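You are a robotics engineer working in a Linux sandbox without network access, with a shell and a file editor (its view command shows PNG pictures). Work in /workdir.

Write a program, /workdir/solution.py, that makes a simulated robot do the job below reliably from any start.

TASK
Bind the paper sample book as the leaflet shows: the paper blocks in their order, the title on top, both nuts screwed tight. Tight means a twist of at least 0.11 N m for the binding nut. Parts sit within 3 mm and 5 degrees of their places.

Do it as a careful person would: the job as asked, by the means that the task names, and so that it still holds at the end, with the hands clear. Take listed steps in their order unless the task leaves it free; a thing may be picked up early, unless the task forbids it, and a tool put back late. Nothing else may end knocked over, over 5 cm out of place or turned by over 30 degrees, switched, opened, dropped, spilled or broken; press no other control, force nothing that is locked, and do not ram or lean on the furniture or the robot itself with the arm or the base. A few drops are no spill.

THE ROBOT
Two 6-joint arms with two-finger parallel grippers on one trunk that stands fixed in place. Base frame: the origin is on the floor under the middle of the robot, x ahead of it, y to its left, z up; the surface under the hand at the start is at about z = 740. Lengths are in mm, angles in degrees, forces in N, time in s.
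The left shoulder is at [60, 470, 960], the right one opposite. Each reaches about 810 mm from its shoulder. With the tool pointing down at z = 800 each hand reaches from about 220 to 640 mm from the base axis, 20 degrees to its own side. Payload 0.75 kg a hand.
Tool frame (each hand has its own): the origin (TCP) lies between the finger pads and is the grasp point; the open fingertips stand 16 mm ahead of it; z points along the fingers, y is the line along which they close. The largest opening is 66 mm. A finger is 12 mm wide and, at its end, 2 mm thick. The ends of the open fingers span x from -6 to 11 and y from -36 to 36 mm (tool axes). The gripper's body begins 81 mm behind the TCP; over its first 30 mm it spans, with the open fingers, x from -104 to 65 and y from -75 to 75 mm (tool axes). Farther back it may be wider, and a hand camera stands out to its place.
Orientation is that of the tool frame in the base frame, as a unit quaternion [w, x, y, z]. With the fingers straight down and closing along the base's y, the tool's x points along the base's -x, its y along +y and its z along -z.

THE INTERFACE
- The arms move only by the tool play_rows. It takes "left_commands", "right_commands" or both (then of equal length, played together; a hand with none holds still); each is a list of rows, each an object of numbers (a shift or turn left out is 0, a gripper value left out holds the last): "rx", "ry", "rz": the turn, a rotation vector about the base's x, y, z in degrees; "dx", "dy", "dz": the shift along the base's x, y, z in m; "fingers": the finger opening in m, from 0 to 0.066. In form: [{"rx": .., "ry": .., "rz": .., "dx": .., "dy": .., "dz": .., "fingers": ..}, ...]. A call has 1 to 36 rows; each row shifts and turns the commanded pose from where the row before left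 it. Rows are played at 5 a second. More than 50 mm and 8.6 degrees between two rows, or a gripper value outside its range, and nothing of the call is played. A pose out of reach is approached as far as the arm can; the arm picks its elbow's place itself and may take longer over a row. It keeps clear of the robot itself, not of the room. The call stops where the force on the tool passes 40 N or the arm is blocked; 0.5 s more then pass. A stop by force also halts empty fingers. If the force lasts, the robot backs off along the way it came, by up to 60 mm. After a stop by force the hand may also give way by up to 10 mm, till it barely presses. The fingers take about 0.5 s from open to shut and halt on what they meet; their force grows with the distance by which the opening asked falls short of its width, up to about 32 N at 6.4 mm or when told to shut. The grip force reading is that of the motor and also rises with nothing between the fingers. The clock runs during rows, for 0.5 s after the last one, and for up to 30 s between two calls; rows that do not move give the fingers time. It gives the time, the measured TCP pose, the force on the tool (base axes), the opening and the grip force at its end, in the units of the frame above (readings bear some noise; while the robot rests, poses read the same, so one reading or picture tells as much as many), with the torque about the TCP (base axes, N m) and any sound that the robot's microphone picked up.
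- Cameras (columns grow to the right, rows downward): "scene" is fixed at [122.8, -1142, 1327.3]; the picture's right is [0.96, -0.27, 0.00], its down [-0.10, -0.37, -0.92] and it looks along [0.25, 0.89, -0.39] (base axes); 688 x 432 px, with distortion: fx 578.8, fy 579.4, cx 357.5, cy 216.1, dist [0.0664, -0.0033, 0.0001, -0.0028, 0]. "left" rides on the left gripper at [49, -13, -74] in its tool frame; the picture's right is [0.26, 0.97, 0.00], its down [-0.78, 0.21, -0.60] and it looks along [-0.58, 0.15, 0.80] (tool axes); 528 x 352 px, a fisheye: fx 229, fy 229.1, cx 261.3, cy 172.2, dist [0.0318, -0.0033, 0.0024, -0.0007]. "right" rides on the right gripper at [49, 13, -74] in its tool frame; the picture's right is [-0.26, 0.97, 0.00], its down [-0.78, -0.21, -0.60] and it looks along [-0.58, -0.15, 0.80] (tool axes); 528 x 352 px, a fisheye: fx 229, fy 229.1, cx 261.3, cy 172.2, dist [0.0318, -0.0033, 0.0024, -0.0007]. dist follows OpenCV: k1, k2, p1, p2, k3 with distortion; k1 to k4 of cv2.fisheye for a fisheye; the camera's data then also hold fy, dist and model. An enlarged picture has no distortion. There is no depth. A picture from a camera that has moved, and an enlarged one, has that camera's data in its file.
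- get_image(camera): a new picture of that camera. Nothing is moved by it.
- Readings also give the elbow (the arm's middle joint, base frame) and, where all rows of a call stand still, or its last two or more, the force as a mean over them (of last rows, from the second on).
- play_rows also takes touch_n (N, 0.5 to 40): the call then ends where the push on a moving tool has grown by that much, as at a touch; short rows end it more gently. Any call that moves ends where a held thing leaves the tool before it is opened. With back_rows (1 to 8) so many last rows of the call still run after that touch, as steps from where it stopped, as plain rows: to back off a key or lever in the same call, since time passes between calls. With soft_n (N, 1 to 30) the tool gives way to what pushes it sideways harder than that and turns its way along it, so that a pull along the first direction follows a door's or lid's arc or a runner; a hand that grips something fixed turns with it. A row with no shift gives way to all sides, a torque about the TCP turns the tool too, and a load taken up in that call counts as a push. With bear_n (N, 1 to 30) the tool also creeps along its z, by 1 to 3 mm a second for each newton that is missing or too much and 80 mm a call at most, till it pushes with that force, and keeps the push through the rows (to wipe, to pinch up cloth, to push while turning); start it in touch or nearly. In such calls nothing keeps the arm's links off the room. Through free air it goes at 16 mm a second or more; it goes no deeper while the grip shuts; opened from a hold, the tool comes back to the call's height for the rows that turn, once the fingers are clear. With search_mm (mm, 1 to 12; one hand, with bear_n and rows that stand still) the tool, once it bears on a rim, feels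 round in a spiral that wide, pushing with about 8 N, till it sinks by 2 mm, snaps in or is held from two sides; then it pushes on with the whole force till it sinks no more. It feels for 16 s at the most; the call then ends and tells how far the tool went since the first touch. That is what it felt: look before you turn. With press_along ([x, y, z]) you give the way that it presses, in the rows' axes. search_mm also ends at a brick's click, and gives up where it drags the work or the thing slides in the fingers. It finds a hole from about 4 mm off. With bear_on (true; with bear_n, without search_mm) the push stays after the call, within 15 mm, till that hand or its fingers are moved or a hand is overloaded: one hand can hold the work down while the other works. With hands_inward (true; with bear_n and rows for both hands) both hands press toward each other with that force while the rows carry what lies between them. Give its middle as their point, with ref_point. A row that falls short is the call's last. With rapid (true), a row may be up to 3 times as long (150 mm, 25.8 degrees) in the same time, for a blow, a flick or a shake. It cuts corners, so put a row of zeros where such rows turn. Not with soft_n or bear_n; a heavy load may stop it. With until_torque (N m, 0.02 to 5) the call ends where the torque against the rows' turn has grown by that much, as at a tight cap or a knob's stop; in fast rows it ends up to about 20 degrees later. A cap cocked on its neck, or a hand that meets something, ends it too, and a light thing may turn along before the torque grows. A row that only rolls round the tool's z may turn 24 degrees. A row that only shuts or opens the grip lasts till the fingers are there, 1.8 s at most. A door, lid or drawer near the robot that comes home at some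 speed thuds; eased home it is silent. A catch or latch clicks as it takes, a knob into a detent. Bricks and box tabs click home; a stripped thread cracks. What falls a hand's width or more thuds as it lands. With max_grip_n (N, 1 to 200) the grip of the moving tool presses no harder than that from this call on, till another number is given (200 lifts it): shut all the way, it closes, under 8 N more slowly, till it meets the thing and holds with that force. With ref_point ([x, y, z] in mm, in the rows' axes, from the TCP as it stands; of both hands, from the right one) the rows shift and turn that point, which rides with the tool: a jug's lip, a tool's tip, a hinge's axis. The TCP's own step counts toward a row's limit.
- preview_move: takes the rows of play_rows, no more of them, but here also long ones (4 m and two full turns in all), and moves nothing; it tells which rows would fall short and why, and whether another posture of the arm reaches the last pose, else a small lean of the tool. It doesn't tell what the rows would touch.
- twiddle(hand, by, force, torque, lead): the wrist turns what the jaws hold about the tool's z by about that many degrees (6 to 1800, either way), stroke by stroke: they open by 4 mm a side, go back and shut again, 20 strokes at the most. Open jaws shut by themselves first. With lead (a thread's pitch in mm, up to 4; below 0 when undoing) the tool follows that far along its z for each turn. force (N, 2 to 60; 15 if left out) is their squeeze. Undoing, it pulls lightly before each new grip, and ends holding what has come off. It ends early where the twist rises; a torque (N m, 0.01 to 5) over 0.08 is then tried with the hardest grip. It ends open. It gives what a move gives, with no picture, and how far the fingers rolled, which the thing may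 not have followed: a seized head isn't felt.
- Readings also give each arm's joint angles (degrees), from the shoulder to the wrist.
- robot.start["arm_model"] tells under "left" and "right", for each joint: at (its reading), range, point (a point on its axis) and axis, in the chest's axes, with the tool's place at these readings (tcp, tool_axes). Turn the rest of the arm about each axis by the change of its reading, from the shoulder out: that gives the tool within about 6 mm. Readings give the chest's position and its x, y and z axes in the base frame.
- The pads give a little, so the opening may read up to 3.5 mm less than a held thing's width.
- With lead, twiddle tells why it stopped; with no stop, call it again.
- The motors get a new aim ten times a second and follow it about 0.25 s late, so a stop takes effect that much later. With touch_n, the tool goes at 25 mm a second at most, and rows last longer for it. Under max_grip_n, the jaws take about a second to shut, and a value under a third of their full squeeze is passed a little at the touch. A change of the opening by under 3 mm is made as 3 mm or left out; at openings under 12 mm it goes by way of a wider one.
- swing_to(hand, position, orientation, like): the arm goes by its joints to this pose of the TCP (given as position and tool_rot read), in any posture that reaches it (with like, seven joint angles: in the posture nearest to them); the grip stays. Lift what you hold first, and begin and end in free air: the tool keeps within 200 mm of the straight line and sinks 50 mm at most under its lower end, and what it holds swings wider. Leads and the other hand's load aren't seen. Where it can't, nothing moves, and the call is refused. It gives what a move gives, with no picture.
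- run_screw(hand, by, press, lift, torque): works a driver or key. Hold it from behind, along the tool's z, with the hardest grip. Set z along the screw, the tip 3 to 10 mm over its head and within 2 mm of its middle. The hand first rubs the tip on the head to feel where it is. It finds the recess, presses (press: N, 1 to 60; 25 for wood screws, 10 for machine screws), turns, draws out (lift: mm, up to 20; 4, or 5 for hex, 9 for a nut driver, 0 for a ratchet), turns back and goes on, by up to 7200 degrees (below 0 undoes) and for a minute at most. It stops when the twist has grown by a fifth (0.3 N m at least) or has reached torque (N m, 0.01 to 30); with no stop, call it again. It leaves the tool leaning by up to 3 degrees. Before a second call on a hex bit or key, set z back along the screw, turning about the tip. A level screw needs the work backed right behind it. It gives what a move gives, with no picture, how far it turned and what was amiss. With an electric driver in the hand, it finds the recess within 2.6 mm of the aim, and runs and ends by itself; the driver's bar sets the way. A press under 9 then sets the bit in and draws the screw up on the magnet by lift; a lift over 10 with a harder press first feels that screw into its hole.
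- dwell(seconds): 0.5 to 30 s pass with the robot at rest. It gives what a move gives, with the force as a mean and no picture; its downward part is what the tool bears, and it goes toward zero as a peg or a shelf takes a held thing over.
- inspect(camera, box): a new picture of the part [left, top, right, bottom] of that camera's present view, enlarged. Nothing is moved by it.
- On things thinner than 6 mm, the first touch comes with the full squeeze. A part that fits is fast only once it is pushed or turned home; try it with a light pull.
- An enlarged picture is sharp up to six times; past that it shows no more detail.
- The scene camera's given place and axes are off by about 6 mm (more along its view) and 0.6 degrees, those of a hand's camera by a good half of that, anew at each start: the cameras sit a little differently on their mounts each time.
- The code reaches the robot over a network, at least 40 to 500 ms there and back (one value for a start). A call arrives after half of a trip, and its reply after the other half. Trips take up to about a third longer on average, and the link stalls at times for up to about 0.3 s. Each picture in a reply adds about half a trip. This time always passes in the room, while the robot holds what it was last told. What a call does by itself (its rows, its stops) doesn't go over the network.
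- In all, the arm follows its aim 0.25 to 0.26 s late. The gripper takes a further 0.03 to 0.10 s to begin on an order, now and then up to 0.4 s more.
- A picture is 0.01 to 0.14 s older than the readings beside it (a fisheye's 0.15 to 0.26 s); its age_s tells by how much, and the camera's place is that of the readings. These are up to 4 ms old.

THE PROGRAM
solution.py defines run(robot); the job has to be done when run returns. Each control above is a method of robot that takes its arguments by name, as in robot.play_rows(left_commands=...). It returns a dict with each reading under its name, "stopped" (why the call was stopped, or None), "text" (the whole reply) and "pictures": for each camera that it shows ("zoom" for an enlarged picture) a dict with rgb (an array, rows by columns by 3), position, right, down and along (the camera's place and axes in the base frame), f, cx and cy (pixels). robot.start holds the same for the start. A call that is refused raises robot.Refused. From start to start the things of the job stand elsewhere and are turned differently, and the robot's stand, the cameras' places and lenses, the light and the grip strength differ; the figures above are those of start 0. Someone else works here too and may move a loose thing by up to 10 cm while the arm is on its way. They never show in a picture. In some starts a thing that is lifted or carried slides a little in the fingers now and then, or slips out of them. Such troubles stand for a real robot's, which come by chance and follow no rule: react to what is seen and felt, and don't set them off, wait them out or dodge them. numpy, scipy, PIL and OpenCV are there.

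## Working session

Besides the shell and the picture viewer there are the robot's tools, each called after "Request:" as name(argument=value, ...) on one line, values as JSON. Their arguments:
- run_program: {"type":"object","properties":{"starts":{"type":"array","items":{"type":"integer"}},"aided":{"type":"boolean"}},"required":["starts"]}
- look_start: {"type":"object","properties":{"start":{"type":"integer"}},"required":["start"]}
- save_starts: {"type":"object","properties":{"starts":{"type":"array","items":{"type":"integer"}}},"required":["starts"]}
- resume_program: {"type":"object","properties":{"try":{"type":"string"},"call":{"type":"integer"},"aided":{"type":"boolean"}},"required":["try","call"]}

Start 0 reads:
t: 0.0
left_position: [339.0, 96.5, 1022.1]
left_tool_rot: [-0.005, 0.002, 1.0, 0.006]
left_wrist_force: [-0.4, -0.1, 0.1]
left_wrist_torque: [-0.02, 0.0, -0.01]
left_grip_width: 66.0
left_gripper_force: 0.1
left_joint angles: [53.2, 22.4, 0.0, 66.2, 0.1, 92.4, 53.0]
left_elbow: [162.2, 334.0, 1215.0]
right_position: [359.9, -210.7, 1002.7]
right_tool_rot: [-0.006, -0.002, 1.0, -0.005]
right_wrist_force: [0.2, -0.1, 0.9]
right_wrist_torque: [0.02, 0.0, -0.01]
right_grip_width: 66.0
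right_gripper_force: 0.1
right_joint angles: [40.8, 8.4, 0.0, 90.3, 0.1, 82.1, 40.6]
right_elbow: [138.1, -403.0, 1247.9]
chest position: [-0.1, -0.0, 960.0]
chest axes: [[1.0, 0.0, 0.0], [0.0, 1.0, 0.0], [0.0, 0.0, 1.0]]
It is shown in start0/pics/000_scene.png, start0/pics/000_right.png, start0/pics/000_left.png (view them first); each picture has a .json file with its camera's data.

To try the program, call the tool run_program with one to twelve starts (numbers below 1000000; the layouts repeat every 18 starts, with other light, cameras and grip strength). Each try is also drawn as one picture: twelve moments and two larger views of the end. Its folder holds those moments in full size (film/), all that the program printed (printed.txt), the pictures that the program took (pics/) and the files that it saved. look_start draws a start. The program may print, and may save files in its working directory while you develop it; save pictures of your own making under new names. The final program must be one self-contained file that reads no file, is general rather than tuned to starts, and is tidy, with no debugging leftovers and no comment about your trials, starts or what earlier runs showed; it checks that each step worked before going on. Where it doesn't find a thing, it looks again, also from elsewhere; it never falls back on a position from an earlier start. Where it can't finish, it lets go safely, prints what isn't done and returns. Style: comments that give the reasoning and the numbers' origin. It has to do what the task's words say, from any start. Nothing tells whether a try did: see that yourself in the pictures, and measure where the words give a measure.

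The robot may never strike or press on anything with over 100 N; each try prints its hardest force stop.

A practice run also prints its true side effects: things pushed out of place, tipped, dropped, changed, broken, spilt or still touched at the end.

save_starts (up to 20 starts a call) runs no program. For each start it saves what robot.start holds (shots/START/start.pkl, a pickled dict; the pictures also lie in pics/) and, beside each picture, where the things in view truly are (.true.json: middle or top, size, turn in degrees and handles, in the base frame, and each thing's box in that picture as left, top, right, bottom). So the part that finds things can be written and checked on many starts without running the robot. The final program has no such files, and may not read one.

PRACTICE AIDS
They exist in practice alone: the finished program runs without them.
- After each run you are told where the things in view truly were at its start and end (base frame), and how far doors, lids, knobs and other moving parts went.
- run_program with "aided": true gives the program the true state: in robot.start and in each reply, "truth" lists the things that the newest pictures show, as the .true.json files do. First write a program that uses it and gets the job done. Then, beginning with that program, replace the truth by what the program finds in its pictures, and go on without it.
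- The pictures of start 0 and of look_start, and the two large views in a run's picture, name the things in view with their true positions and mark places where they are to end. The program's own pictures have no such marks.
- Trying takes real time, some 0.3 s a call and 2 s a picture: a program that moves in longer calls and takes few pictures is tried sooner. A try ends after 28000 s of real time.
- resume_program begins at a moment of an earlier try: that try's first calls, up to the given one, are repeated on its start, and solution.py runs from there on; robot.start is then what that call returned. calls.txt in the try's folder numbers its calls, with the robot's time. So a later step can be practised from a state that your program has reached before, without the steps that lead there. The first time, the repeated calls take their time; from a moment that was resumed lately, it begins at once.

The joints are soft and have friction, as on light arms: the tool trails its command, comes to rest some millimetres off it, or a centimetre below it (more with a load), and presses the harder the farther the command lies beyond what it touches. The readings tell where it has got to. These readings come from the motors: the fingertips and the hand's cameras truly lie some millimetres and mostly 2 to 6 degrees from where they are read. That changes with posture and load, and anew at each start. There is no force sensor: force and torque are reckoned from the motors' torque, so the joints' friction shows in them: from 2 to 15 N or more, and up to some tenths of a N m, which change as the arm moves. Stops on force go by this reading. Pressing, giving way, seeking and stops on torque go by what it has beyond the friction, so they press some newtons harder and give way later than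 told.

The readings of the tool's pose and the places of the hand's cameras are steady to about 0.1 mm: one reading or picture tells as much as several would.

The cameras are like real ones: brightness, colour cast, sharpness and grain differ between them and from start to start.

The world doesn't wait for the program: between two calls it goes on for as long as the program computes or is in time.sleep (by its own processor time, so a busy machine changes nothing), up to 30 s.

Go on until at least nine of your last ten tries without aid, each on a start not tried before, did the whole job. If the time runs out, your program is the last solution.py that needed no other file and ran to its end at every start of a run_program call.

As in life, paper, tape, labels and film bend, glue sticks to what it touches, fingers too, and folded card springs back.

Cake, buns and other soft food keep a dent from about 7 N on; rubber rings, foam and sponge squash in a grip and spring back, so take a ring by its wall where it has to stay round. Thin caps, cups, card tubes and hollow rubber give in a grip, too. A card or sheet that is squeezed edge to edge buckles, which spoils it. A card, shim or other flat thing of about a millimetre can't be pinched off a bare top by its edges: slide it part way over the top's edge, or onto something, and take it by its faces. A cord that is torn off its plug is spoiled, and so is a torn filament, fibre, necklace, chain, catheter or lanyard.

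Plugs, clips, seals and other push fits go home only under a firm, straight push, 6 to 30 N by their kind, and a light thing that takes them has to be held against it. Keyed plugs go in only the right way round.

```bash
cd /workdir; ls -laR . | head -50; cat start0/pics/*.json; nproc; free -g; python3 -c "import sys, numpy, scipy, cv2, PIL; print(sys.version, numpy.__version__, scipy.__version__, cv2.__version__, PIL.__version__)"
```

```text
.:
total 16
drwxr-xr-x  4 agent agent 4096 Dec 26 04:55 .
drwxr-xr-x 22 root  root  4096 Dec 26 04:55 ..
drwxr-xr-x  2 agent agent 4096 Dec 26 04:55 pics
drwxr-xr-x  3 agent agent 4096 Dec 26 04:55 start0

./pics:
total 8
drwxr-xr-x 2 agent agent 4096 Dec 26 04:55 .
drwxr-xr-x 4 agent agent 4096 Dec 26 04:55 ..

./start0:
total 12
drwxr-xr-x 3 agent agent 4096 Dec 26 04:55 .
drwxr-xr-x 4 agent agent 4096 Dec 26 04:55 ..
drwxr-xr-x 2 agent agent 4096 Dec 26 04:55 pics

./start0/pics:
total 884
drwxr-xr-x 2 agent agent   4096 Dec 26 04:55 .
drwxr-xr-x 3 agent agent   4096 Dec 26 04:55 ..
-rw-r--r-- 1 agent agent    272 Jan  1  1970 000_left.json
-rw-r--r-- 1 agent agent 237700 Jan  1  1970 000_left.png
-rw-r--r-- 1 agent agent    274 Jan  1  1970 000_right.json
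-rw-r--r-- 1 agent agent 272682 Jan  1  1970 000_right.png
-rw-r--r-- 1 agent agent    277 Jan  1  1970 000_scene.json
-rw-r--r-- 1 agent agent 364660 Jan  1  1970 000_scene.png
{"position": [291.0, 84.0, 1096.2], "right": [-0.2514, 0.9677, 0.0141], "down": [0.7827, 0.1947, 0.5912], "along": [0.5694, 0.1597, -0.8064], "f": 229.0, "cx": 261.3, "cy": 172.2, "fy": 229.1, "dist": [0.0318, -0.0033, 0.0024, -0.0007], "model": "fisheye", "age_s": 0.183}{"position": [311.0, -197.6, 1077.4], "right": [0.254, 0.9671, -0.0125], "down": [0.7827, -0.198, 0.5901], "along": [0.5682, -0.1597, -0.8073], "f": 229.0, "cx": 261.3, "cy": 172.2, "fy": 229.1, "dist": [0.0318, -0.0033, 0.0024, -0.0007], "model": "fisheye", "age_s": 0.218}{"position": [122.8, -1142.0, 1327.3], "right": [0.9623, -0.2719, 0.0], "down": [-0.1048, -0.3711, -0.9226], "along": [0.2508, 0.8879, -0.3856], "f": 578.8, "cx": 357.5, "cy": 216.1, "fy": 579.4, "dist": [0.0664, -0.0033, 0.0001, -0.0028, 0], "model": "radial", "age_s": 0.106}2
               total        used        free      shared  buff/cache   available
Mem:               3           0           3           0           0           3
Swap:              0           0           0
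3.13.15 (main, Aug  5 2026, 12:25:43) [GCC 15.3.0] 2.3.5 1.16.1 4.12.0 12.3.0
```

View /workdir/start0/pics/000_scene.png

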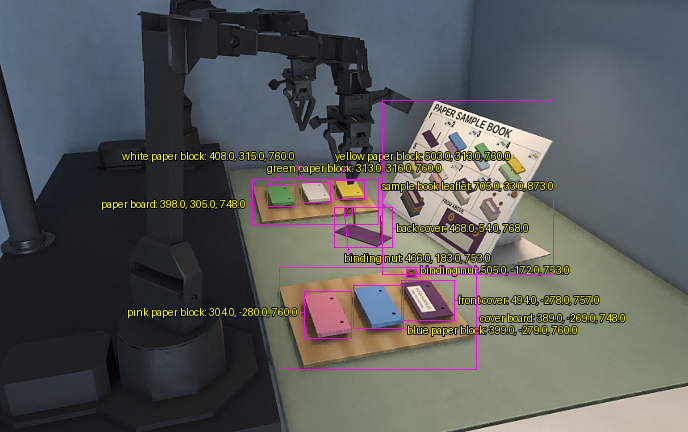

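View /workdir/start0/pics/000_right.png

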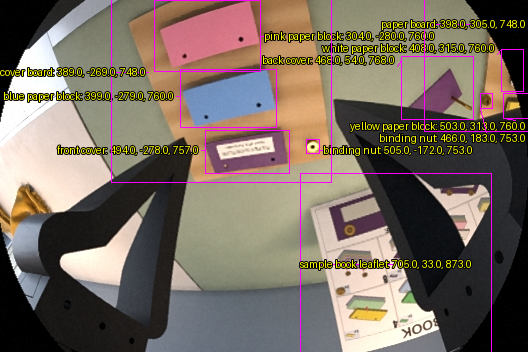

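View /workdir/start0/pics/000_left.png

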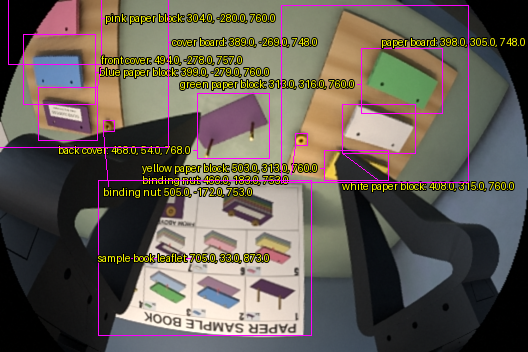

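Request:
save_starts(starts=[0,1,2,3,4,5,6,7,8,9,10,11,12,13,14,15,16,17])

```text
shots/0: start.pkl, pics/000_scene.true.json, pics/000_right.true.json, pics/000_left.true.json
shots/1: start.pkl, pics/000_scene.true.json, pics/000_right.true.json, pics/000_left.true.json
shots/2: start.pkl, pics/000_scene.true.json, pics/000_right.true.json, pics/000_left.true.json
shots/3: start.pkl, pics/000_scene.true.json, pics/000_right.true.json, pics/000_left.true.json
shots/4: start.pkl, pics/000_scene.true.json, pics/000_right.true.json, pics/000_left.true.json
shots/5: start.pkl, pics/000_scene.true.json, pics/000_right.true.json, pics/000_left.true.json
shots/6: start.pkl, pics/000_scene.true.json, pics/000_right.true.json, pics/000_left.true.json
shots/7: start.pkl, pics/000_scene.true.json, pics/000_right.true.json, pics/000_left.true.json
shots/8: start.pkl, pics/000_scene.true.json, pics/000_right.true.json, pics/000_left.true.json
shots/9: start.pkl, pics/000_scene.true.json, pics/000_right.true.json, pics/000_left.true.json
shots/10: start.pkl, pics/000_scene.true.json, pics/000_right.true.json, pics/000_left.true.json
shots/11: start.pkl, pics/000_scene.true.json, pics/000_right.true.json, pics/000_left.true.json
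shots/12: start.pkl, pics/000_scene.true.json, pics/000_right.true.json, pics/000_left.true.json
shots/13: start.pkl, pics/000_scene.true.json, pics/000_right.true.json, pics/000_left.true.json
shots/14: start.pkl, pics/000_scene.true.json, pics/000_right.true.json, pics/000_left.true.json
shots/15: start.pkl, pics/000_scene.true.json, pics/000_right.true.json, pics/000_left.true.json
shots/16: start.pkl, pics/000_scene.true.json, pics/000_right.true.json, pics/000_left.true.json
shots/17: start.pkl, pics/000_scene.true.json, pics/000_right.true.json, pics/000_left.true.json
```

```bash
cd /workdir; ls -R shots/0; cat shots/0/pics/000_scene.true.json; echo; python3 -c "
import pickle
s=pickle.load(open('shots/0/start.pkl','rb'))
for k,v in s.items():
    if k=='pictures':
        for c,p in v.items():
            print(c,{a:(b if a!='rgb' else b.shape) for a,b in p.items()})
    else: print(k,':',v)
"
```

```text
shots/0:
pics
start.pkl

shots/0/pics:
000_left.json
000_left.png
000_left.true.json
000_right.json
000_right.png
000_right.true.json
000_scene.json
000_scene.png
000_scene.true.json
{"time_s": 0.0, "things": [{"name": "back cover", "centre": [468.0, 54.0, 768.0], "size": [127.0, 60.0, 56.0], "yaw": -54.0, "tilt": 0, "foot_top_z": [740.0, 796.0], "box": [334, 207, 392, 247]}, {"name": "blue paper block", "centre": [399.0, -279.0, 760.0], "size": [125.0, 58.0, 8.0], "yaw": -91.0, "tilt": 0, "foot_top_z": [756.0, 764.0], "box": [353, 285, 403, 328]}, {"name": "green paper block", "centre": [313.0, 316.0, 760.0], "size": [125.0, 58.0, 8.0], "yaw": -91.0, "tilt": 0, "foot_top_z": [756.0, 764.0], "box": [267, 185, 295, 206]}, {"name": "yellow paper block", "centre": [503.0, 313.0, 760.0], "size": [125.0, 58.0, 8.0], "yaw": -94.0, "tilt": 0, "foot_top_z": [756.0, 764.0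], "box": [335, 180, 364, 199]}, {"name": "pink paper block", "centre": [304.0, -280.0, 760.0], "size": [125.0, 58.0, 8.0], "yaw": -91.0, "tilt": 0, "foot_top_z": [756.0, 764.0], "box": [304, 291, 351, 338]}, {"name": "white paper block", "centre": [408.0, 315.0, 760.0], "size": [125.0, 58.0, 8.0], "yaw": -91.0, "tilt": 0, "foot_top_z": [756.0, 764.0], "box": [301, 182, 330, 202]}, {"name": "front cover", "centre": [494.0, -278.0, 757.0], "size": [127.0, 60.0, 3.0], "yaw": -93.0, "tilt": 0, "foot_top_z": [756.0, 759.0], "box": [401, 280, 454, 320]}, {"name": "binding nut", "centre": [466.0, 183.0, 753.0], "size": [20.0, 20.0, 10.0], "yaw": 15.0, "tilt": 0, "foot_top_z": [748.0, 758.0], "box": [344, 207, 352, 214]}, {"name": "binding nut", "centre": [505.0, -172.0, 753.0], "size": [20.0, 20.0, 10.0], "yaw": 172.0, "tilt": 0, "foot_top_z": [748.0, 758.0], "box": [406, 269, 416, 277]}, {"name": "cover board", "centre": [389.0, -269.0, 748.0], "size": [250.0, 300.0, 16.0], "yaw": -90.0, "tilt": 0, "foot_top_z": [740.0, 756.0], "box": [279, 267, 476, 369]}, {"name": "paper board", "centre": [398.0, 305.0, 748.0], "size": [250.0, 300.0, 16.0], "yaw": -91.0, "tilt": 0, "foot_top_z": [740.0, 756.0], "box": [252, 179, 378, 224]}, {"name": "sample book leaflet", "centre": [705.0, 33.0, 873.0], "size": [420.0, 193.0, 265.0], "yaw": -79.0, "tilt": 0, "foot_top_z": [740.0, 1005.0], "box": [382, 100, 553, 274]}]}
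stopped : None
text : t: 0.0
left_position: [339.0, 96.5, 1022.1]
left_tool_rot: [-0.005, 0.002, 1.0, 0.006]
left_wrist_force: [-0.4, -0.1, 0.1]
left_wrist_torque: [-0.02, 0.0, -0.01]
left_grip_width: 66.0
left_gripper_force: 0.1
left_joint angles: [53.2, 22.4, 0.0, 66.2, 0.1, 92.4, 53.0]
left_elbow: [162.2, 334.0, 1215.0]
right_position: [359.9, -210.7, 1002.7]
right_tool_rot: [-0.006, -0.002, 1.0, -0.005]
right_wrist_force: [0.2, -0.1, 0.9]
right_wrist_torque: [0.02, 0.0, -0.01]
right_grip_width: 66.0
right_gripper_force: 0.1
right_joint angles: [40.8, 8.4, 0.0, 90.3, 0.1, 82.1, 40.6]
right_elbow: [138.1, -403.0, 1247.9]
chest position: [-0.1, -0.0, 960.0]
chest axes: [[1.0, 0.0, 0.0], [0.0, 1.0, 0.0], [0.0, 0.0, 1.0]]
t : 0.0
left_position : [339.0, 96.5, 1022.1]
left_tool_rot : [-0.005, 0.002, 1.0, 0.006]
left_wrist_force : [-0.4, -0.1, 0.1]
left_wrist_torque : [-0.02, 0.0, -0.01]
left_grip_width : 66.0
left_gripper_force : 0.1
left_joint angles : [53.2, 22.4, 0.0, 66.2, 0.1, 92.4, 53.0]
left_elbow : [162.2, 334.0, 1215.0]
right_position : [359.9, -210.7, 1002.7]
right_tool_rot : [-0.006, -0.002, 1.0, -0.005]
right_wrist_force : [0.2, -0.1, 0.9]
right_wrist_torque : [0.02, 0.0, -0.01]
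right_grip_width : 66.0
right_gripper_force : 0.1
right_joint angles : [40.8, 8.4, 0.0, 90.3, 0.1, 82.1, 40.6]
right_elbow : [138.1, -403.0, 1247.9]
chest position : [-0.1, -0.0, 960.0]
chest axes : [[1.0, 0.0, 0.0], [0.0, 1.0, 0.0], [0.0, 0.0, 1.0]]
scene {'position': array([  122.8, -1142. ,  1327.3]), 'right': array([ 0.9623, -0.2719,  0.    ]), 'down': array([-0.1048, -0.3711, -0.9226]), 'along': array([ 0.2508,  0.8879, -0.3856]), 'f': 578.8, 'cx': 357.5, 'cy': 216.1, 'fy': 579.4, 'dist': array([ 0.0664, -0.0033,  0.0001, -0.0028,  0.    ]), 'model': 'radial', 'age_s': 0.106, 'rgb': (432, 688, 3)}
right {'position': array([ 311. , -197.6, 1077.4]), 'right': array([ 0.254 ,  0.9671, -0.0125]), 'down': array([ 0.7827, -0.198 ,  0.5901]), 'along': array([ 0.5682, -0.1597, -0.8073]), 'f': 229.0, 'cx': 261.3, 'cy': 172.2, 'fy': 229.1, 'dist': array([ 0.0318, -0.0033,  0.0024, -0.0007]), 'model': 'fisheye', 'age_s': 0.218, 'rgb': (352, 528, 3)}
left {'position': array([ 291. ,   84. , 1096.2]), 'right': array([-0.2514,  0.9677,  0.0141]), 'down': array([0.7827, 0.1947, 0.5912]), 'along': array([ 0.5694,  0.1597, -0.8064]), 'f': 229.0, 'cx': 261.3, 'cy': 172.2, 'fy': 229.1, 'dist': array([ 0.0318, -0.0033,  0.0024, -0.0007]), 'model': 'fisheye', 'age_s': 0.183, 'rgb': (352, 528, 3)}
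arm_model : {'left': {'at': [53.18, 22.43, 0.01, 66.17, 0.09, 92.38, 52.95], 'range': [[-175.0, 175.0], [-104.0, 70.0], [0.0, 0.0], [2.0, 178.0], [-175.0, 175.0], [-105.0, 126.0], [-175.0, 175.0]], 'point': [[60.0, 470.0, -48.1], [60.0, 470.0, 0.0], [60.0, 470.0, 0.0], [161.6, 334.3, 254.6], [281.4, 174.2, 259.5], [341.3, 94.2, 261.9], [340.1, 95.5, 157.2]], 'axis': [[0.0, 0.0, -1.0], [0.8006, 0.5992, 0.0], [0.0, 0.0, 0.0], [0.8006, 0.5992, 0.0], [-0.5991, 0.8003, -0.0245], [0.8006, 0.5992, -0.0016], [0.0115, -0.0126, 0.9999]], 'slides': [False, False, False, False, False, False, False], 'tcp': [339.1, 96.7, 62.2], 'tool_axes': [[-0.9999, 0.0033, 0.0107], [0.0034, 0.9999, 0.0126], [-0.0107, 0.0126, -0.9999]]}, 'right': {'at': [40.83, 8.41, 0.0, 90.35, 0.06, 82.11, 40.59], 'range': [[-175.0, 175.0], [-104.0, 70.0], [0.0, 0.0], [2.0, 178.0], [-175.0, 175.0], [-105.0, 126.0], [-175.0, 175.0]], 'point': [[60.0, -470.0, -48.0], [60.0, -470.0, 0.0], [60.0, -470.0, 0.0], [137.8, -402.8, 288.1], [287.3, -273.6, 257.6], [362.1, -208.9, 242.4], [360.9, -209.9, 137.6]], 'axis': [[0.0, 0.0, 1.0], [-0.6538, 0.7567, 0.0], [0.0, 0.0, 0.0], [-0.6538, 0.7567, 0.0], [0.7478, 0.6462, -0.1523], [-0.6537, 0.7568, 0.0011], [-0.0122, -0.0091, -0.9999]], 'slides': [False, False, False, False, False, False, False], 'tcp': [359.8, -210.8, 42.7], 'tool_axes': [[-0.9999, -0.0033, 0.0114], [-0.0034, 1.0, -0.009], [-0.0114, -0.0091, -0.9999]]}}
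```

```bash
cd /workdir; python3 -c "
import json,pickle
for s in range(18):
    d=json.load(open(f'shots/{s}/pics/000_scene.true.json'))
    st=pickle.load(open(f'shots/{s}/start.pkl','rb'))
    print('--',s, st['left_position'], st['right_position'], st['pictures']['scene']['position'], st['pictures']['scene']['along'], round(st['pictures']['scene']['f']))
    for t in d['things']:
        print('   ',t['name'],t['centre'],t['size'],t['yaw'],t['foot_top_z'])
"
mkdir -p view; python3 -c "
from PIL import Image
for k in range(3):
    W=Image.new('RGB',(688*2,432*3))
    for i in range(6):
        W.paste(Image.open(f'shots/{k*6+i}/pics/000_scene.png'),(688*(i%2),432*(i//2)))
    W.save(f'view/scenes{k}.png')
"
```

```text
-- 0 [339.0, 96.5, 1022.1] [359.9, -210.7, 1002.7] [  122.8 -1142.   1327.3] [ 0.2508  0.8879 -0.3856] 579
    back cover [468.0, 54.0, 768.0] [127.0, 60.0, 56.0] -54.0 [740.0, 796.0]
    blue paper block [399.0, -279.0, 760.0] [125.0, 58.0, 8.0] -91.0 [756.0, 764.0]
    green paper block [313.0, 316.0, 760.0] [125.0, 58.0, 8.0] -91.0 [756.0, 764.0]
    yellow paper block [503.0, 313.0, 760.0] [125.0, 58.0, 8.0] -94.0 [756.0, 764.0]
    pink paper block [304.0, -280.0, 760.0] [125.0, 58.0, 8.0] -91.0 [756.0, 764.0]
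    white paper block [408.0, 315.0, 760.0] [125.0, 58.0, 8.0] -91.0 [756.0, 764.0]
    front cover [494.0, -278.0, 757.0] [127.0, 60.0, 3.0] -93.0 [756.0, 759.0]
    binding nut [466.0, 183.0, 753.0] [20.0, 20.0, 10.0] 15.0 [748.0, 758.0]
    binding nut [505.0, -172.0, 753.0] [20.0, 20.0, 10.0] 172.0 [748.0, 758.0]
    cover board [389.0, -269.0, 748.0] [250.0, 300.0, 16.0] -90.0 [740.0, 756.0]
    paper board [398.0, 305.0, 748.0] [250.0, 300.0, 16.0] -91.0 [740.0, 756.0]
    sample book leaflet [705.0, 33.0, 873.0] [420.0, 193.0, 265.0] -79.0 [740.0, 1005.0]
-- 1 [331.3, 121.3, 985.9] [375.7, -180.9, 970.3] [ 114.  -482.4 1544.6] [ 0.3134  0.5579 -0.7684] 502
    back cover [487.0, 40.0, 768.0] [127.0, 60.0, 56.0] -125.0 [740.0, 796.0]
    blue paper block [482.0, -239.0, 760.0] [125.0, 58.0, 8.0] -90.0 [756.0, 764.0]
    green paper block [401.0, 361.0, 760.0] [125.0, 58.0, 8.0] -92.0 [756.0, 764.0]
    yellow paper block [591.0, 355.0, 760.0] [125.0, 58.0, 8.0] -95.0 [756.0, 764.0]
    pink paper block [387.0, -240.0, 760.0] [125.0, 58.0, 8.0] -90.0 [756.0, 764.0]
    white paper block [496.0, 358.0, 760.0] [125.0, 58.0, 8.0] -92.0 [756.0, 764.0]
    front cover [577.0, -238.0, 757.0] [127.0, 60.0, 3.0] -92.0 [756.0, 759.0]
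    binding nut [463.0, 214.0, 750.0] [20.0, 20.0, 10.0] 179.0 [737.0, 763.0]
    binding nut [594.0, -119.0, 753.0] [20.0, 20.0, 10.0] 71.0 [748.0, 758.0]
    cover board [472.0, -229.0, 748.0] [250.0, 300.0, 16.0] -89.0 [740.0, 756.0]
    paper board [485.0, 348.0, 748.0] [250.0, 300.0, 16.0] -92.0 [740.0, 756.0]
-- 2 [273.7, 93.1, 1075.4] [388.7, -252.6, 1026.7] [ 271.8 -478.8 1671.9] [ 0.1825  0.4994 -0.8469] 447
    back cover [536.0, 10.0, 768.0] [127.0, 60.0, 56.0] 166.0 [740.0, 796.0]
    blue paper block [489.0, -280.0, 760.0] [125.0, 58.0, 8.0] -95.0 [756.0, 764.0]
    green paper block [398.0, 357.0, 760.0] [125.0, 58.0, 8.0] -98.0 [756.0, 764.0]
    yellow paper block [586.0, 332.0, 760.0] [125.0, 58.0, 8.0] -101.0 [756.0, 764.0]
    pink paper block [395.0, -274.0, 760.0] [125.0, 58.0, 8.0] -95.0 [756.0, 764.0]
    white paper block [492.0, 344.0, 760.0] [125.0, 58.0, 8.0] -98.0 [756.0, 764.0]
    front cover [584.0, -287.0, 757.0] [127.0, 60.0, 3.0] -97.0 [756.0, 759.0]
    binding nut [363.0, 219.0, 750.0] [20.0, 20.0, 10.0] 0.0 [738.0, 761.0]
    binding nut [563.0, -153.0, 753.0] [20.0, 20.0, 10.0] -33.0 [748.0, 758.0]
    cover board [480.0, -270.0, 748.0] [250.0, 300.0, 16.0] -94.0 [740.0, 756.0]
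-- 3 [343.4, 79.0, 995.9] [368.9, -193.6, 982.4] [-309.2 -514.7 1258.1] [ 0.6762  0.6144 -0.4066] 579
    back cover [473.0, 32.0, 768.0] [127.0, 60.0, 56.0] -122.0 [740.0, 796.0]
    blue paper block [389.0, -266.0, 760.0] [125.0, 58.0, 8.0] -96.0 [756.0, 764.0]
    green paper block [297.0, 345.0, 760.0] [125.0, 58.0, 8.0] -81.0 [756.0, 764.0]
    yellow paper block [484.0, 376.0, 760.0] [125.0, 58.0, 8.0] -84.0 [756.0, 764.0]
    pink paper block [294.0, -258.0, 760.0] [125.0, 58.0, 8.0] -96.0 [756.0, 764.0]
    white paper block [391.0, 361.0, 760.0] [125.0, 58.0, 8.0] -81.0 [756.0, 764.0]
    front cover [483.0, -274.0, 757.0] [127.0, 60.0, 3.0] -98.0 [756.0, 759.0]
    binding nut [528.0, 284.0, 753.0] [20.0, 20.0, 10.0] 88.0 [748.0, 758.0]
    binding nut [344.0, -175.0, 753.0] [20.0, 20.0, 10.0] -98.0 [748.0, 758.0]
    cover board [379.0, -255.0, 748.0] [250.0, 300.0, 16.0] -95.0 [740.0, 756.0]
    paper board [382.0, 349.0, 748.0] [250.0, 300.0, 16.0] -81.0 [740.0, 756.0]
    sample book leaflet [700.0, -61.0, 873.0] [420.0, 193.0, 265.0] -92.0 [740.0, 1005.0]
-- 4 [346.8, 58.1, 1001.7] [339.8, -242.7, 1078.1] [2.4800e+01 1.7000e+00 1.7558e+03] [ 0.3208 -0.046  -0.946 ] 480
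    back cover [412.0, 30.0, 768.0] [127.0, 60.0, 56.0] -102.0 [740.0, 796.0]
    blue paper block [399.0, -279.0, 760.0] [125.0, 58.0, 8.0] -90.0 [756.0, 764.0]
    green paper block [305.0, 299.0, 760.0] [125.0, 58.0, 8.0] -84.0 [756.0, 764.0]
    yellow paper block [494.0, 320.0, 760.0] [125.0, 58.0, 8.0] -87.0 [756.0, 764.0]
    pink paper block [304.0, -281.0, 760.0] [125.0, 58.0, 8.0] -90.0 [756.0, 764.0]
    white paper block [399.0, 309.0, 760.0] [125.0, 58.0, 8.0] -84.0 [756.0, 764.0]
    front cover [494.0, -277.0, 757.0] [127.0, 60.0, 3.0] -92.0 [756.0, 759.0]
    binding nut [479.0, 193.0, 753.0] [20.0, 20.0, 10.0] 4.0 [748.0, 758.0]
    binding nut [330.0, -154.0, 753.0] [20.0, 20.0, 10.0] 28.0 [748.0, 758.0]
    cover board [389.0, -269.0, 748.0] [250.0, 300.0, 16.0] -89.0 [740.0, 756.0]
    paper board [390.0, 298.0, 748.0] [250.0, 300.0, 16.0] -84.0 [740.0, 756.0]
    sample book leaflet [701.0, -46.0, 873.0] [420.0, 193.0, 265.0] -82.0 [740.0, 1005.0]
-- 5 [339.2, 96.6, 1043.2] [358.9, -260.3, 1077.1] [  19.3 -784.  1791.3] [ 0.3245  0.5794 -0.7476] 579
    back cover [599.0, -39.0, 768.0] [127.0, 60.0, 56.0] -14.0 [740.0, 796.0]
    blue paper block [540.0, -305.0, 760.0] [125.0, 58.0, 8.0] -91.0 [756.0, 764.0]
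    green paper block [443.0, 304.0, 760.0] [125.0, 58.0, 8.0] -94.0 [756.0, 764.0]
    yellow paper block [633.0, 293.0, 760.0] [125.0, 58.0, 8.0] -97.0 [756.0, 764.0]
    pink paper block [445.0, -305.0, 760.0] [125.0, 58.0, 8.0] -91.0 [756.0, 764.0]
    white paper block [538.0, 299.0, 760.0] [125.0, 58.0, 8.0] -93.0 [756.0, 764.0]
    front cover [635.0, -306.0, 757.0] [127.0, 60.0, 3.0] -93.0 [756.0, 759.0]
    binding nut [469.0, 399.0, 753.0] [20.0, 20.0, 10.0] -100.0 [748.0, 758.0]
    binding nut [442.0, -191.0, 753.0] [20.0, 20.0, 10.0] -158.0 [748.0, 758.0]
    cover board [530.0, -295.0, 748.0] [250.0, 300.0, 16.0] -90.0 [740.0, 756.0]
    paper board [528.0, 289.0, 748.0] [250.0, 300.0, 16.0] -93.0 [740.0, 756.0]
-- 6 [383.4, 163.7, 976.6] [332.0, -118.1, 978.6] [ 138.1 -823.9 1090.7] [ 0.2464  0.9255 -0.2876] 579
    back cover [402.0, 112.0, 768.0] [127.0, 60.0, 56.0] -82.0 [740.0, 796.0]
    blue paper block [380.0, -255.0, 760.0] [125.0, 58.0, 8.0] -95.0 [756.0, 764.0]
    green paper block [289.0, 402.0, 760.0] [125.0, 58.0, 8.0] -85.0 [756.0, 764.0]
    yellow paper block [478.0, 420.0, 760.0] [125.0, 58.0, 8.0] -88.0 [756.0, 764.0]
    pink paper block [285.0, -248.0, 760.0] [125.0, 58.0, 8.0] -95.0 [756.0, 764.0]
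    white paper block [384.0, 411.0, 760.0] [125.0, 58.0, 8.0] -85.0 [756.0, 764.0]
    front cover [475.0, -261.0, 757.0] [127.0, 60.0, 3.0] -97.0 [756.0, 759.0]
    binding nut [284.0, 279.0, 753.0] [20.0, 20.0, 10.0] 177.0 [748.0, 758.0]
    binding nut [397.0, -115.0, 750.0] [20.0, 20.0, 10.0] -171.0 [738.0, 761.0]
    cover board [371.0, -244.0, 748.0] [250.0, 300.0, 16.0] -94.0 [740.0, 756.0]
    sample book leaflet [658.0, 120.0, 873.0] [420.0, 193.0, 265.0] -88.0 [740.0, 1005.0]
    paper board [375.0, 400.0, 748.0] [250.0, 300.0, 16.0] -84.0 [740.0, 756.0]
-- 7 [284.5, 46.7, 1056.6] [449.7, -294.5, 997.8] [ 230.2  254.7 1816.9] [ 0.1441 -0.241  -0.9598] 417
    back cover [472.0, 18.0, 768.0] [127.0, 60.0, 56.0] -60.0 [740.0, 796.0]
    blue paper block [442.0, -268.0, 760.0] [125.0, 58.0, 8.0] -89.0 [756.0, 764.0]
    green paper block [347.0, 361.0, 760.0] [125.0, 58.0, 8.0] -91.0 [756.0, 764.0]
    yellow paper block [537.0, 361.0, 760.0] [125.0, 58.0, 8.0] -93.0 [756.0, 764.0]
    pink paper block [347.0, -270.0, 760.0] [125.0, 58.0, 8.0] -90.0 [756.0, 764.0]
    white paper block [442.0, 361.0, 760.0] [125.0, 58.0, 8.0] -90.0 [756.0, 764.0]
    front cover [537.0, -266.0, 757.0] [127.0, 60.0, 3.0] -92.0 [756.0, 759.0]
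    binding nut [416.0, 233.0, 753.0] [20.0, 20.0, 10.0] 147.0 [748.0, 758.0]
    binding nut [419.0, -367.0, 753.0] [20.0, 20.0, 10.0] -123.0 [748.0, 758.0]
    cover board [432.0, -258.0, 748.0] [250.0, 300.0, 16.0] -89.0 [740.0, 756.0]
-- 8 [310.8, 167.5, 1061.5] [332.2, -118.0, 1039.8] [-160.8 -403.8 1439. ] [ 0.5525  0.5485 -0.6276] 579
    back cover [522.0, 68.0, 768.0] [127.0, 60.0, 56.0] 104.0 [740.0, 796.0]
    blue paper block [440.0, -204.0, 760.0] [125.0, 58.0, 8.0] -94.0 [756.0, 764.0]
    green paper block [356.0, 339.0, 760.0] [125.0, 58.0, 8.0] -89.0 [756.0, 764.0]
    yellow paper block [546.0, 343.0, 760.0] [125.0, 58.0, 8.0] -92.0 [756.0, 764.0]
    pink paper block [345.0, -198.0, 760.0] [125.0, 58.0, 8.0] -95.0 [756.0, 764.0]
    white paper block [451.0, 341.0, 760.0] [125.0, 58.0, 8.0] -89.0 [756.0, 764.0]
    front cover [535.0, -210.0, 757.0] [127.0, 60.0, 3.0] -97.0 [756.0, 759.0]
    binding nut [298.0, 319.0, 753.0] [20.0, 20.0, 10.0] 136.0 [748.0, 758.0]
    binding nut [530.0, -80.0, 753.0] [20.0, 20.0, 10.0] -46.0 [748.0, 758.0]
    cover board [431.0, -193.0, 748.0] [250.0, 300.0, 16.0] -94.0 [740.0, 756.0]
    paper board [441.0, 331.0, 748.0] [250.0, 300.0, 16.0] -89.0 [740.0, 756.0]
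-- 9 [318.6, 153.5, 1043.3] [267.5, -107.2, 1064.7] [ 248.2  308.5 1768.6] [ 0.1416 -0.2731 -0.9515] 419
    back cover [487.0, 67.0, 768.0] [127.0, 60.0, 56.0] 46.0 [740.0, 796.0]
    blue paper block [449.0, -211.0, 760.0] [125.0, 58.0, 8.0] -91.0 [756.0, 764.0]
    green paper block [365.0, 365.0, 760.0] [125.0, 58.0, 8.0] -91.0 [756.0, 764.0]
    yellow paper block [555.0, 365.0, 760.0] [125.0, 58.0, 8.0] -93.0 [756.0, 764.0]
    pink paper block [354.0, -211.0, 760.0] [125.0, 58.0, 8.0] -91.0 [756.0, 764.0]
    white paper block [460.0, 365.0, 760.0] [125.0, 58.0, 8.0] -90.0 [756.0, 764.0]
    front cover [544.0, -210.0, 757.0] [127.0, 60.0, 3.0] -93.0 [756.0, 759.0]
    binding nut [293.0, 288.0, 749.0] [20.0, 20.0, 10.0] 155.0 [738.0, 761.0]
    binding nut [329.0, -102.0, 753.0] [20.0, 20.0, 10.0] 162.0 [748.0, 758.0]
    cover board [439.0, -201.0, 748.0] [250.0, 300.0, 16.0] -90.0 [740.0, 756.0]
    paper board [450.0, 355.0, 748.0] [250.0, 300.0, 16.0] -90.0 [740.0, 756.0]
-- 10 [335.8, 108.5, 1006.7] [354.2, -220.9, 1045.9] [ 262.9 -806.2 1283.3] [ 0.1578  0.8354 -0.5264] 579
    back cover [500.0, 70.0, 768.0] [127.0, 60.0, 56.0] -154.0 [740.0, 796.0]
    blue paper block [486.0, -303.0, 760.0] [125.0, 58.0, 8.0] -94.0 [756.0, 764.0]
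    green paper block [397.0, 321.0, 760.0] [125.0, 58.0, 8.0] -95.0 [756.0, 764.0]
    yellow paper block [586.0, 305.0, 760.0] [125.0, 58.0, 8.0] -98.0 [756.0, 764.0]
    pink paper block [391.0, -298.0, 760.0] [125.0, 58.0, 8.0] -94.0 [756.0, 764.0]
    white paper block [491.0, 313.0, 760.0] [125.0, 58.0, 8.0] -95.0 [756.0, 764.0]
    front cover [581.0, -308.0, 757.0] [127.0, 60.0, 3.0] -96.0 [756.0, 759.0]
    binding nut [416.0, 177.0, 749.0] [20.0, 20.0, 10.0] 106.0 [738.0, 761.0]
    binding nut [502.0, -162.0, 749.0] [20.0, 20.0, 10.0] -54.0 [737.0, 762.0]
    cover board [476.0, -292.0, 748.0] [250.0, 300.0, 16.0] -93.0 [740.0, 756.0]
    paper board [481.0, 304.0, 748.0] [250.0, 300.0, 16.0] -95.0 [740.0, 756.0]
-- 11 [390.9, 243.7, 997.3] [343.9, -76.0, 1026.1] [ 318.1  133.5 1816.4] [ 0.2029 -0.037  -0.9785] 579
    back cover [544.0, 170.0, 768.0] [127.0, 60.0, 56.0] 121.0 [740.0, 796.0]
    blue paper block [547.0, -208.0, 760.0] [125.0, 58.0, 8.0] -86.0 [756.0, 764.0]
    green paper block [432.0, 447.0, 760.0] [125.0, 58.0, 8.0] -91.0 [756.0, 764.0]
    yellow paper block [622.0, 446.0, 760.0] [125.0, 58.0, 8.0] -94.0 [756.0, 764.0]
    pink paper block [452.0, -217.0, 760.0] [125.0, 58.0, 8.0] -86.0 [756.0, 764.0]
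    white paper block [527.0, 446.0, 760.0] [125.0, 58.0, 8.0] -90.0 [756.0, 764.0]
    front cover [642.0, -199.0, 757.0] [127.0, 60.0, 3.0] -88.0 [756.0, 759.0]
    binding nut [638.0, 325.0, 753.0] [20.0, 20.0, 10.0] -2.0 [748.0, 758.0]
    binding nut [544.0, -91.0, 753.0] [20.0, 20.0, 10.0] 151.0 [748.0, 758.0]
    paper board [517.0, 436.0, 748.0] [250.0, 300.0, 16.0] -90.0 [740.0, 756.0]
    cover board [536.0, -199.0, 748.0] [250.0, 300.0, 16.0] -85.0 [740.0, 756.0]
-- 12 [283.9, 50.9, 1046.4] [403.1, -296.2, 1039.5] [-140.9 -720.  1856.5] [ 0.351   0.546  -0.7607] 579
    back cover [423.0, 13.0, 768.0] [127.0, 60.0, 56.0] -50.0 [740.0, 796.0]
    blue paper block [394.0, -319.0, 760.0] [125.0, 58.0, 8.0] -95.0 [756.0, 764.0]
    green paper block [310.0, 309.0, 760.0] [125.0, 58.0, 8.0] -91.0 [756.0, 764.0]
    yellow paper block [500.0, 309.0, 760.0] [125.0, 58.0, 8.0] -93.0 [756.0, 764.0]
    pink paper block [299.0, -313.0, 760.0] [125.0, 58.0, 8.0] -95.0 [756.0, 764.0]
    white paper block [405.0, 309.0, 760.0] [125.0, 58.0, 8.0] -90.0 [756.0, 764.0]
    front cover [489.0, -326.0, 757.0] [127.0, 60.0, 3.0] -97.0 [756.0, 759.0]
    binding nut [332.0, 406.0, 753.0] [20.0, 20.0, 10.0] 110.0 [748.0, 758.0]
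    binding nut [491.0, -196.0, 753.0] [20.0, 20.0, 10.0] 131.0 [748.0, 758.0]
    cover board [385.0, -309.0, 748.0] [250.0, 300.0, 16.0] -94.0 [740.0, 756.0]
    paper board [394.0, 299.0, 748.0] [250.0, 300.0, 16.0] -90.0 [740.0, 756.0]
-- 13 [373.4, 186.2, 998.0] [269.6, -103.3, 1064.3] [ -18.1 -275.7 1599.3] [ 0.4651  0.3671 -0.8055] 491
    back cover [489.0, 122.0, 768.0] [127.0, 60.0, 56.0] 100.0 [740.0, 796.0]
    blue paper block [456.0, -171.0, 760.0] [125.0, 58.0, 8.0] -90.0 [756.0, 764.0]
    green paper block [359.0, 436.0, 760.0] [125.0, 58.0, 8.0] -92.0 [756.0, 764.0]
    yellow paper block [549.0, 431.0, 760.0] [125.0, 58.0, 8.0] -95.0 [756.0, 764.0]
    pink paper block [361.0, -173.0, 760.0] [125.0, 58.0, 8.0] -90.0 [756.0, 764.0]
    white paper block [454.0, 434.0, 760.0] [125.0, 58.0, 8.0] -92.0 [756.0, 764.0]
    front cover [551.0, -169.0, 757.0] [127.0, 60.0, 3.0] -92.0 [756.0, 759.0]
    binding nut [535.0, 270.0, 745.0] [20.0, 20.0, 10.0] -55.0 [740.0, 750.0]
    binding nut [302.0, -223.0, 753.0] [20.0, 20.0, 10.0] 16.0 [748.0, 758.0]
    paper board [444.0, 424.0, 748.0] [250.0, 300.0, 16.0] -92.0 [740.0, 756.0]
    cover board [445.0, -161.0, 748.0] [250.0, 300.0, 16.0] -89.0 [740.0, 756.0]
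    sample book leaflet [741.0, 166.0, 873.0] [420.0, 193.0, 265.0] -99.0 [740.0, 1005.0]
-- 14 [282.5, 60.1, 1040.9] [317.6, -153.8, 1036.7] [-440.5 -900.4 1977.9] [ 0.4693  0.5715 -0.6732] 579
    back cover [492.0, 26.0, 768.0] [127.0, 60.0, 56.0] 167.0 [740.0, 796.0]
    blue paper block [446.0, -223.0, 760.0] [125.0, 58.0, 8.0] -89.0 [756.0, 764.0]
    green paper block [353.0, 363.0, 760.0] [125.0, 58.0, 8.0] -88.0 [756.0, 764.0]
    yellow paper block [543.0, 371.0, 760.0] [125.0, 58.0, 8.0] -91.0 [756.0, 764.0]
    pink paper block [351.0, -226.0, 760.0] [125.0, 58.0, 8.0] -89.0 [756.0, 764.0]
    white paper block [448.0, 367.0, 760.0] [125.0, 58.0, 8.0] -88.0 [756.0, 764.0]
    front cover [541.0, -219.0, 757.0] [127.0, 60.0, 3.0] -91.0 [756.0, 759.0]
    binding nut [364.0, 267.0, 753.0] [20.0, 20.0, 10.0] 15.0 [748.0, 758.0]
    binding nut [374.0, -316.0, 753.0] [20.0, 20.0, 10.0] 171.0 [748.0, 758.0]
    cover board [435.0, -213.0, 748.0] [250.0, 300.0, 16.0] -88.0 [740.0, 756.0]
-- 15 [279.3, 73.4, 1065.6] [323.1, -141.7, 1018.1] [ 328.9 -675.3 1426. ] [ 0.1305  0.7303 -0.6705] 532
    back cover [568.0, 21.0, 768.0] [127.0, 60.0, 56.0] 85.0 [740.0, 796.0]
    blue paper block [501.0, -242.0, 760.0] [125.0, 58.0, 8.0] -92.0 [756.0, 764.0]
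    green paper block [380.0, 333.0, 760.0] [125.0, 58.0, 8.0] -89.0 [756.0, 764.0]
    yellow paper block [570.0, 339.0, 760.0] [125.0, 58.0, 8.0] -91.0 [756.0, 764.0]
    pink paper block [406.0, -240.0, 760.0] [125.0, 58.0, 8.0] -92.0 [756.0, 764.0]
    white paper block [475.0, 336.0, 760.0] [125.0, 58.0, 8.0] -88.0 [756.0, 764.0]
    front cover [596.0, -244.0, 757.0] [127.0, 60.0, 3.0] -94.0 [756.0, 759.0]
    binding nut [467.0, 238.0, 753.0] [20.0, 20.0, 10.0] -166.0 [748.0, 758.0]
    binding nut [632.0, -147.0, 753.0] [20.0, 20.0, 10.0] -57.0 [748.0, 758.0]
    cover board [491.0, -232.0, 748.0] [250.0, 300.0, 16.0] -91.0 [740.0, 756.0]
    paper board [465.0, 326.0, 748.0] [250.0, 300.0, 16.0] -88.0 [740.0, 756.0]
-- 16 [374.3, 184.6, 993.9] [331.5, -120.1, 1037.2] [ 238.8 -660.9 1939.4] [ 0.1461  0.5065 -0.8498] 579
    back cover [531.0, 120.0, 768.0] [127.0, 60.0, 56.0] -124.0 [740.0, 796.0]
    blue paper block [497.0, -251.0, 760.0] [125.0, 58.0, 8.0] -95.0 [756.0, 764.0]
    green paper block [406.0, 387.0, 760.0] [125.0, 58.0, 8.0] -93.0 [756.0, 764.0]
    yellow paper block [596.0, 379.0, 760.0] [125.0, 58.0, 8.0] -96.0 [756.0, 764.0]
    pink paper block [402.0, -244.0, 760.0] [125.0, 58.0, 8.0] -95.0 [756.0, 764.0]
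    white paper block [501.0, 383.0, 760.0] [125.0, 58.0, 8.0] -93.0 [756.0, 764.0]
    front cover [592.0, -259.0, 757.0] [127.0, 60.0, 3.0] -97.0 [756.0, 759.0]
    binding nut [581.0, 470.0, 753.0] [20.0, 20.0, 10.0] 82.0 [748.0, 758.0]
    binding nut [459.0, -151.0, 753.0] [20.0, 20.0, 10.0] 139.0 [748.0, 758.0]
    paper board [490.0, 373.0, 748.0] [250.0, 300.0, 16.0] -92.0 [740.0, 756.0]
    cover board [488.0, -241.0, 748.0] [250.0, 300.0, 16.0] -94.0 [740.0, 756.0]
-- 17 [377.0, 178.5, 991.5] [277.1, -81.0, 1075.4] [-170.3 -501.7 1245.3] [ 0.6144  0.6661 -0.4229] 579
    back cover [485.0, 138.0, 768.0] [127.0, 60.0, 56.0] 123.0 [740.0, 796.0]
    blue paper block [498.0, -187.0, 760.0] [125.0, 58.0, 8.0] -93.0 [756.0, 764.0]
    green paper block [409.0, 401.0, 760.0] [125.0, 58.0, 8.0] -91.0 [756.0, 764.0]
    yellow paper block [599.0, 400.0, 760.0] [125.0, 58.0, 8.0] -94.0 [756.0, 764.0]
    pink paper block [403.0, -183.0, 760.0] [125.0, 58.0, 8.0] -94.0 [756.0, 764.0]
    white paper block [504.0, 401.0, 760.0] [125.0, 58.0, 8.0] -90.0 [756.0, 764.0]
    front cover [593.0, -191.0, 757.0] [127.0, 60.0, 3.0] -96.0 [756.0, 759.0]
    binding nut [338.0, 411.0, 750.0] [20.0, 20.0, 10.0] -170.0 [738.0, 761.0]
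    binding nut [565.0, -92.0, 753.0] [20.0, 20.0, 10.0] 25.0 [748.0, 758.0]
    paper board [493.0, 391.0, 748.0] [250.0, 300.0, 16.0] -90.0 [740.0, 756.0]
    cover board [489.0, -177.0, 748.0] [250.0, 300.0, 16.0] -93.0 [740.0, 756.0]
    sample book leaflet [764.0, 48.0, 873.0] [420.0, 193.0, 265.0] -89.0 [740.0, 1005.0]
```

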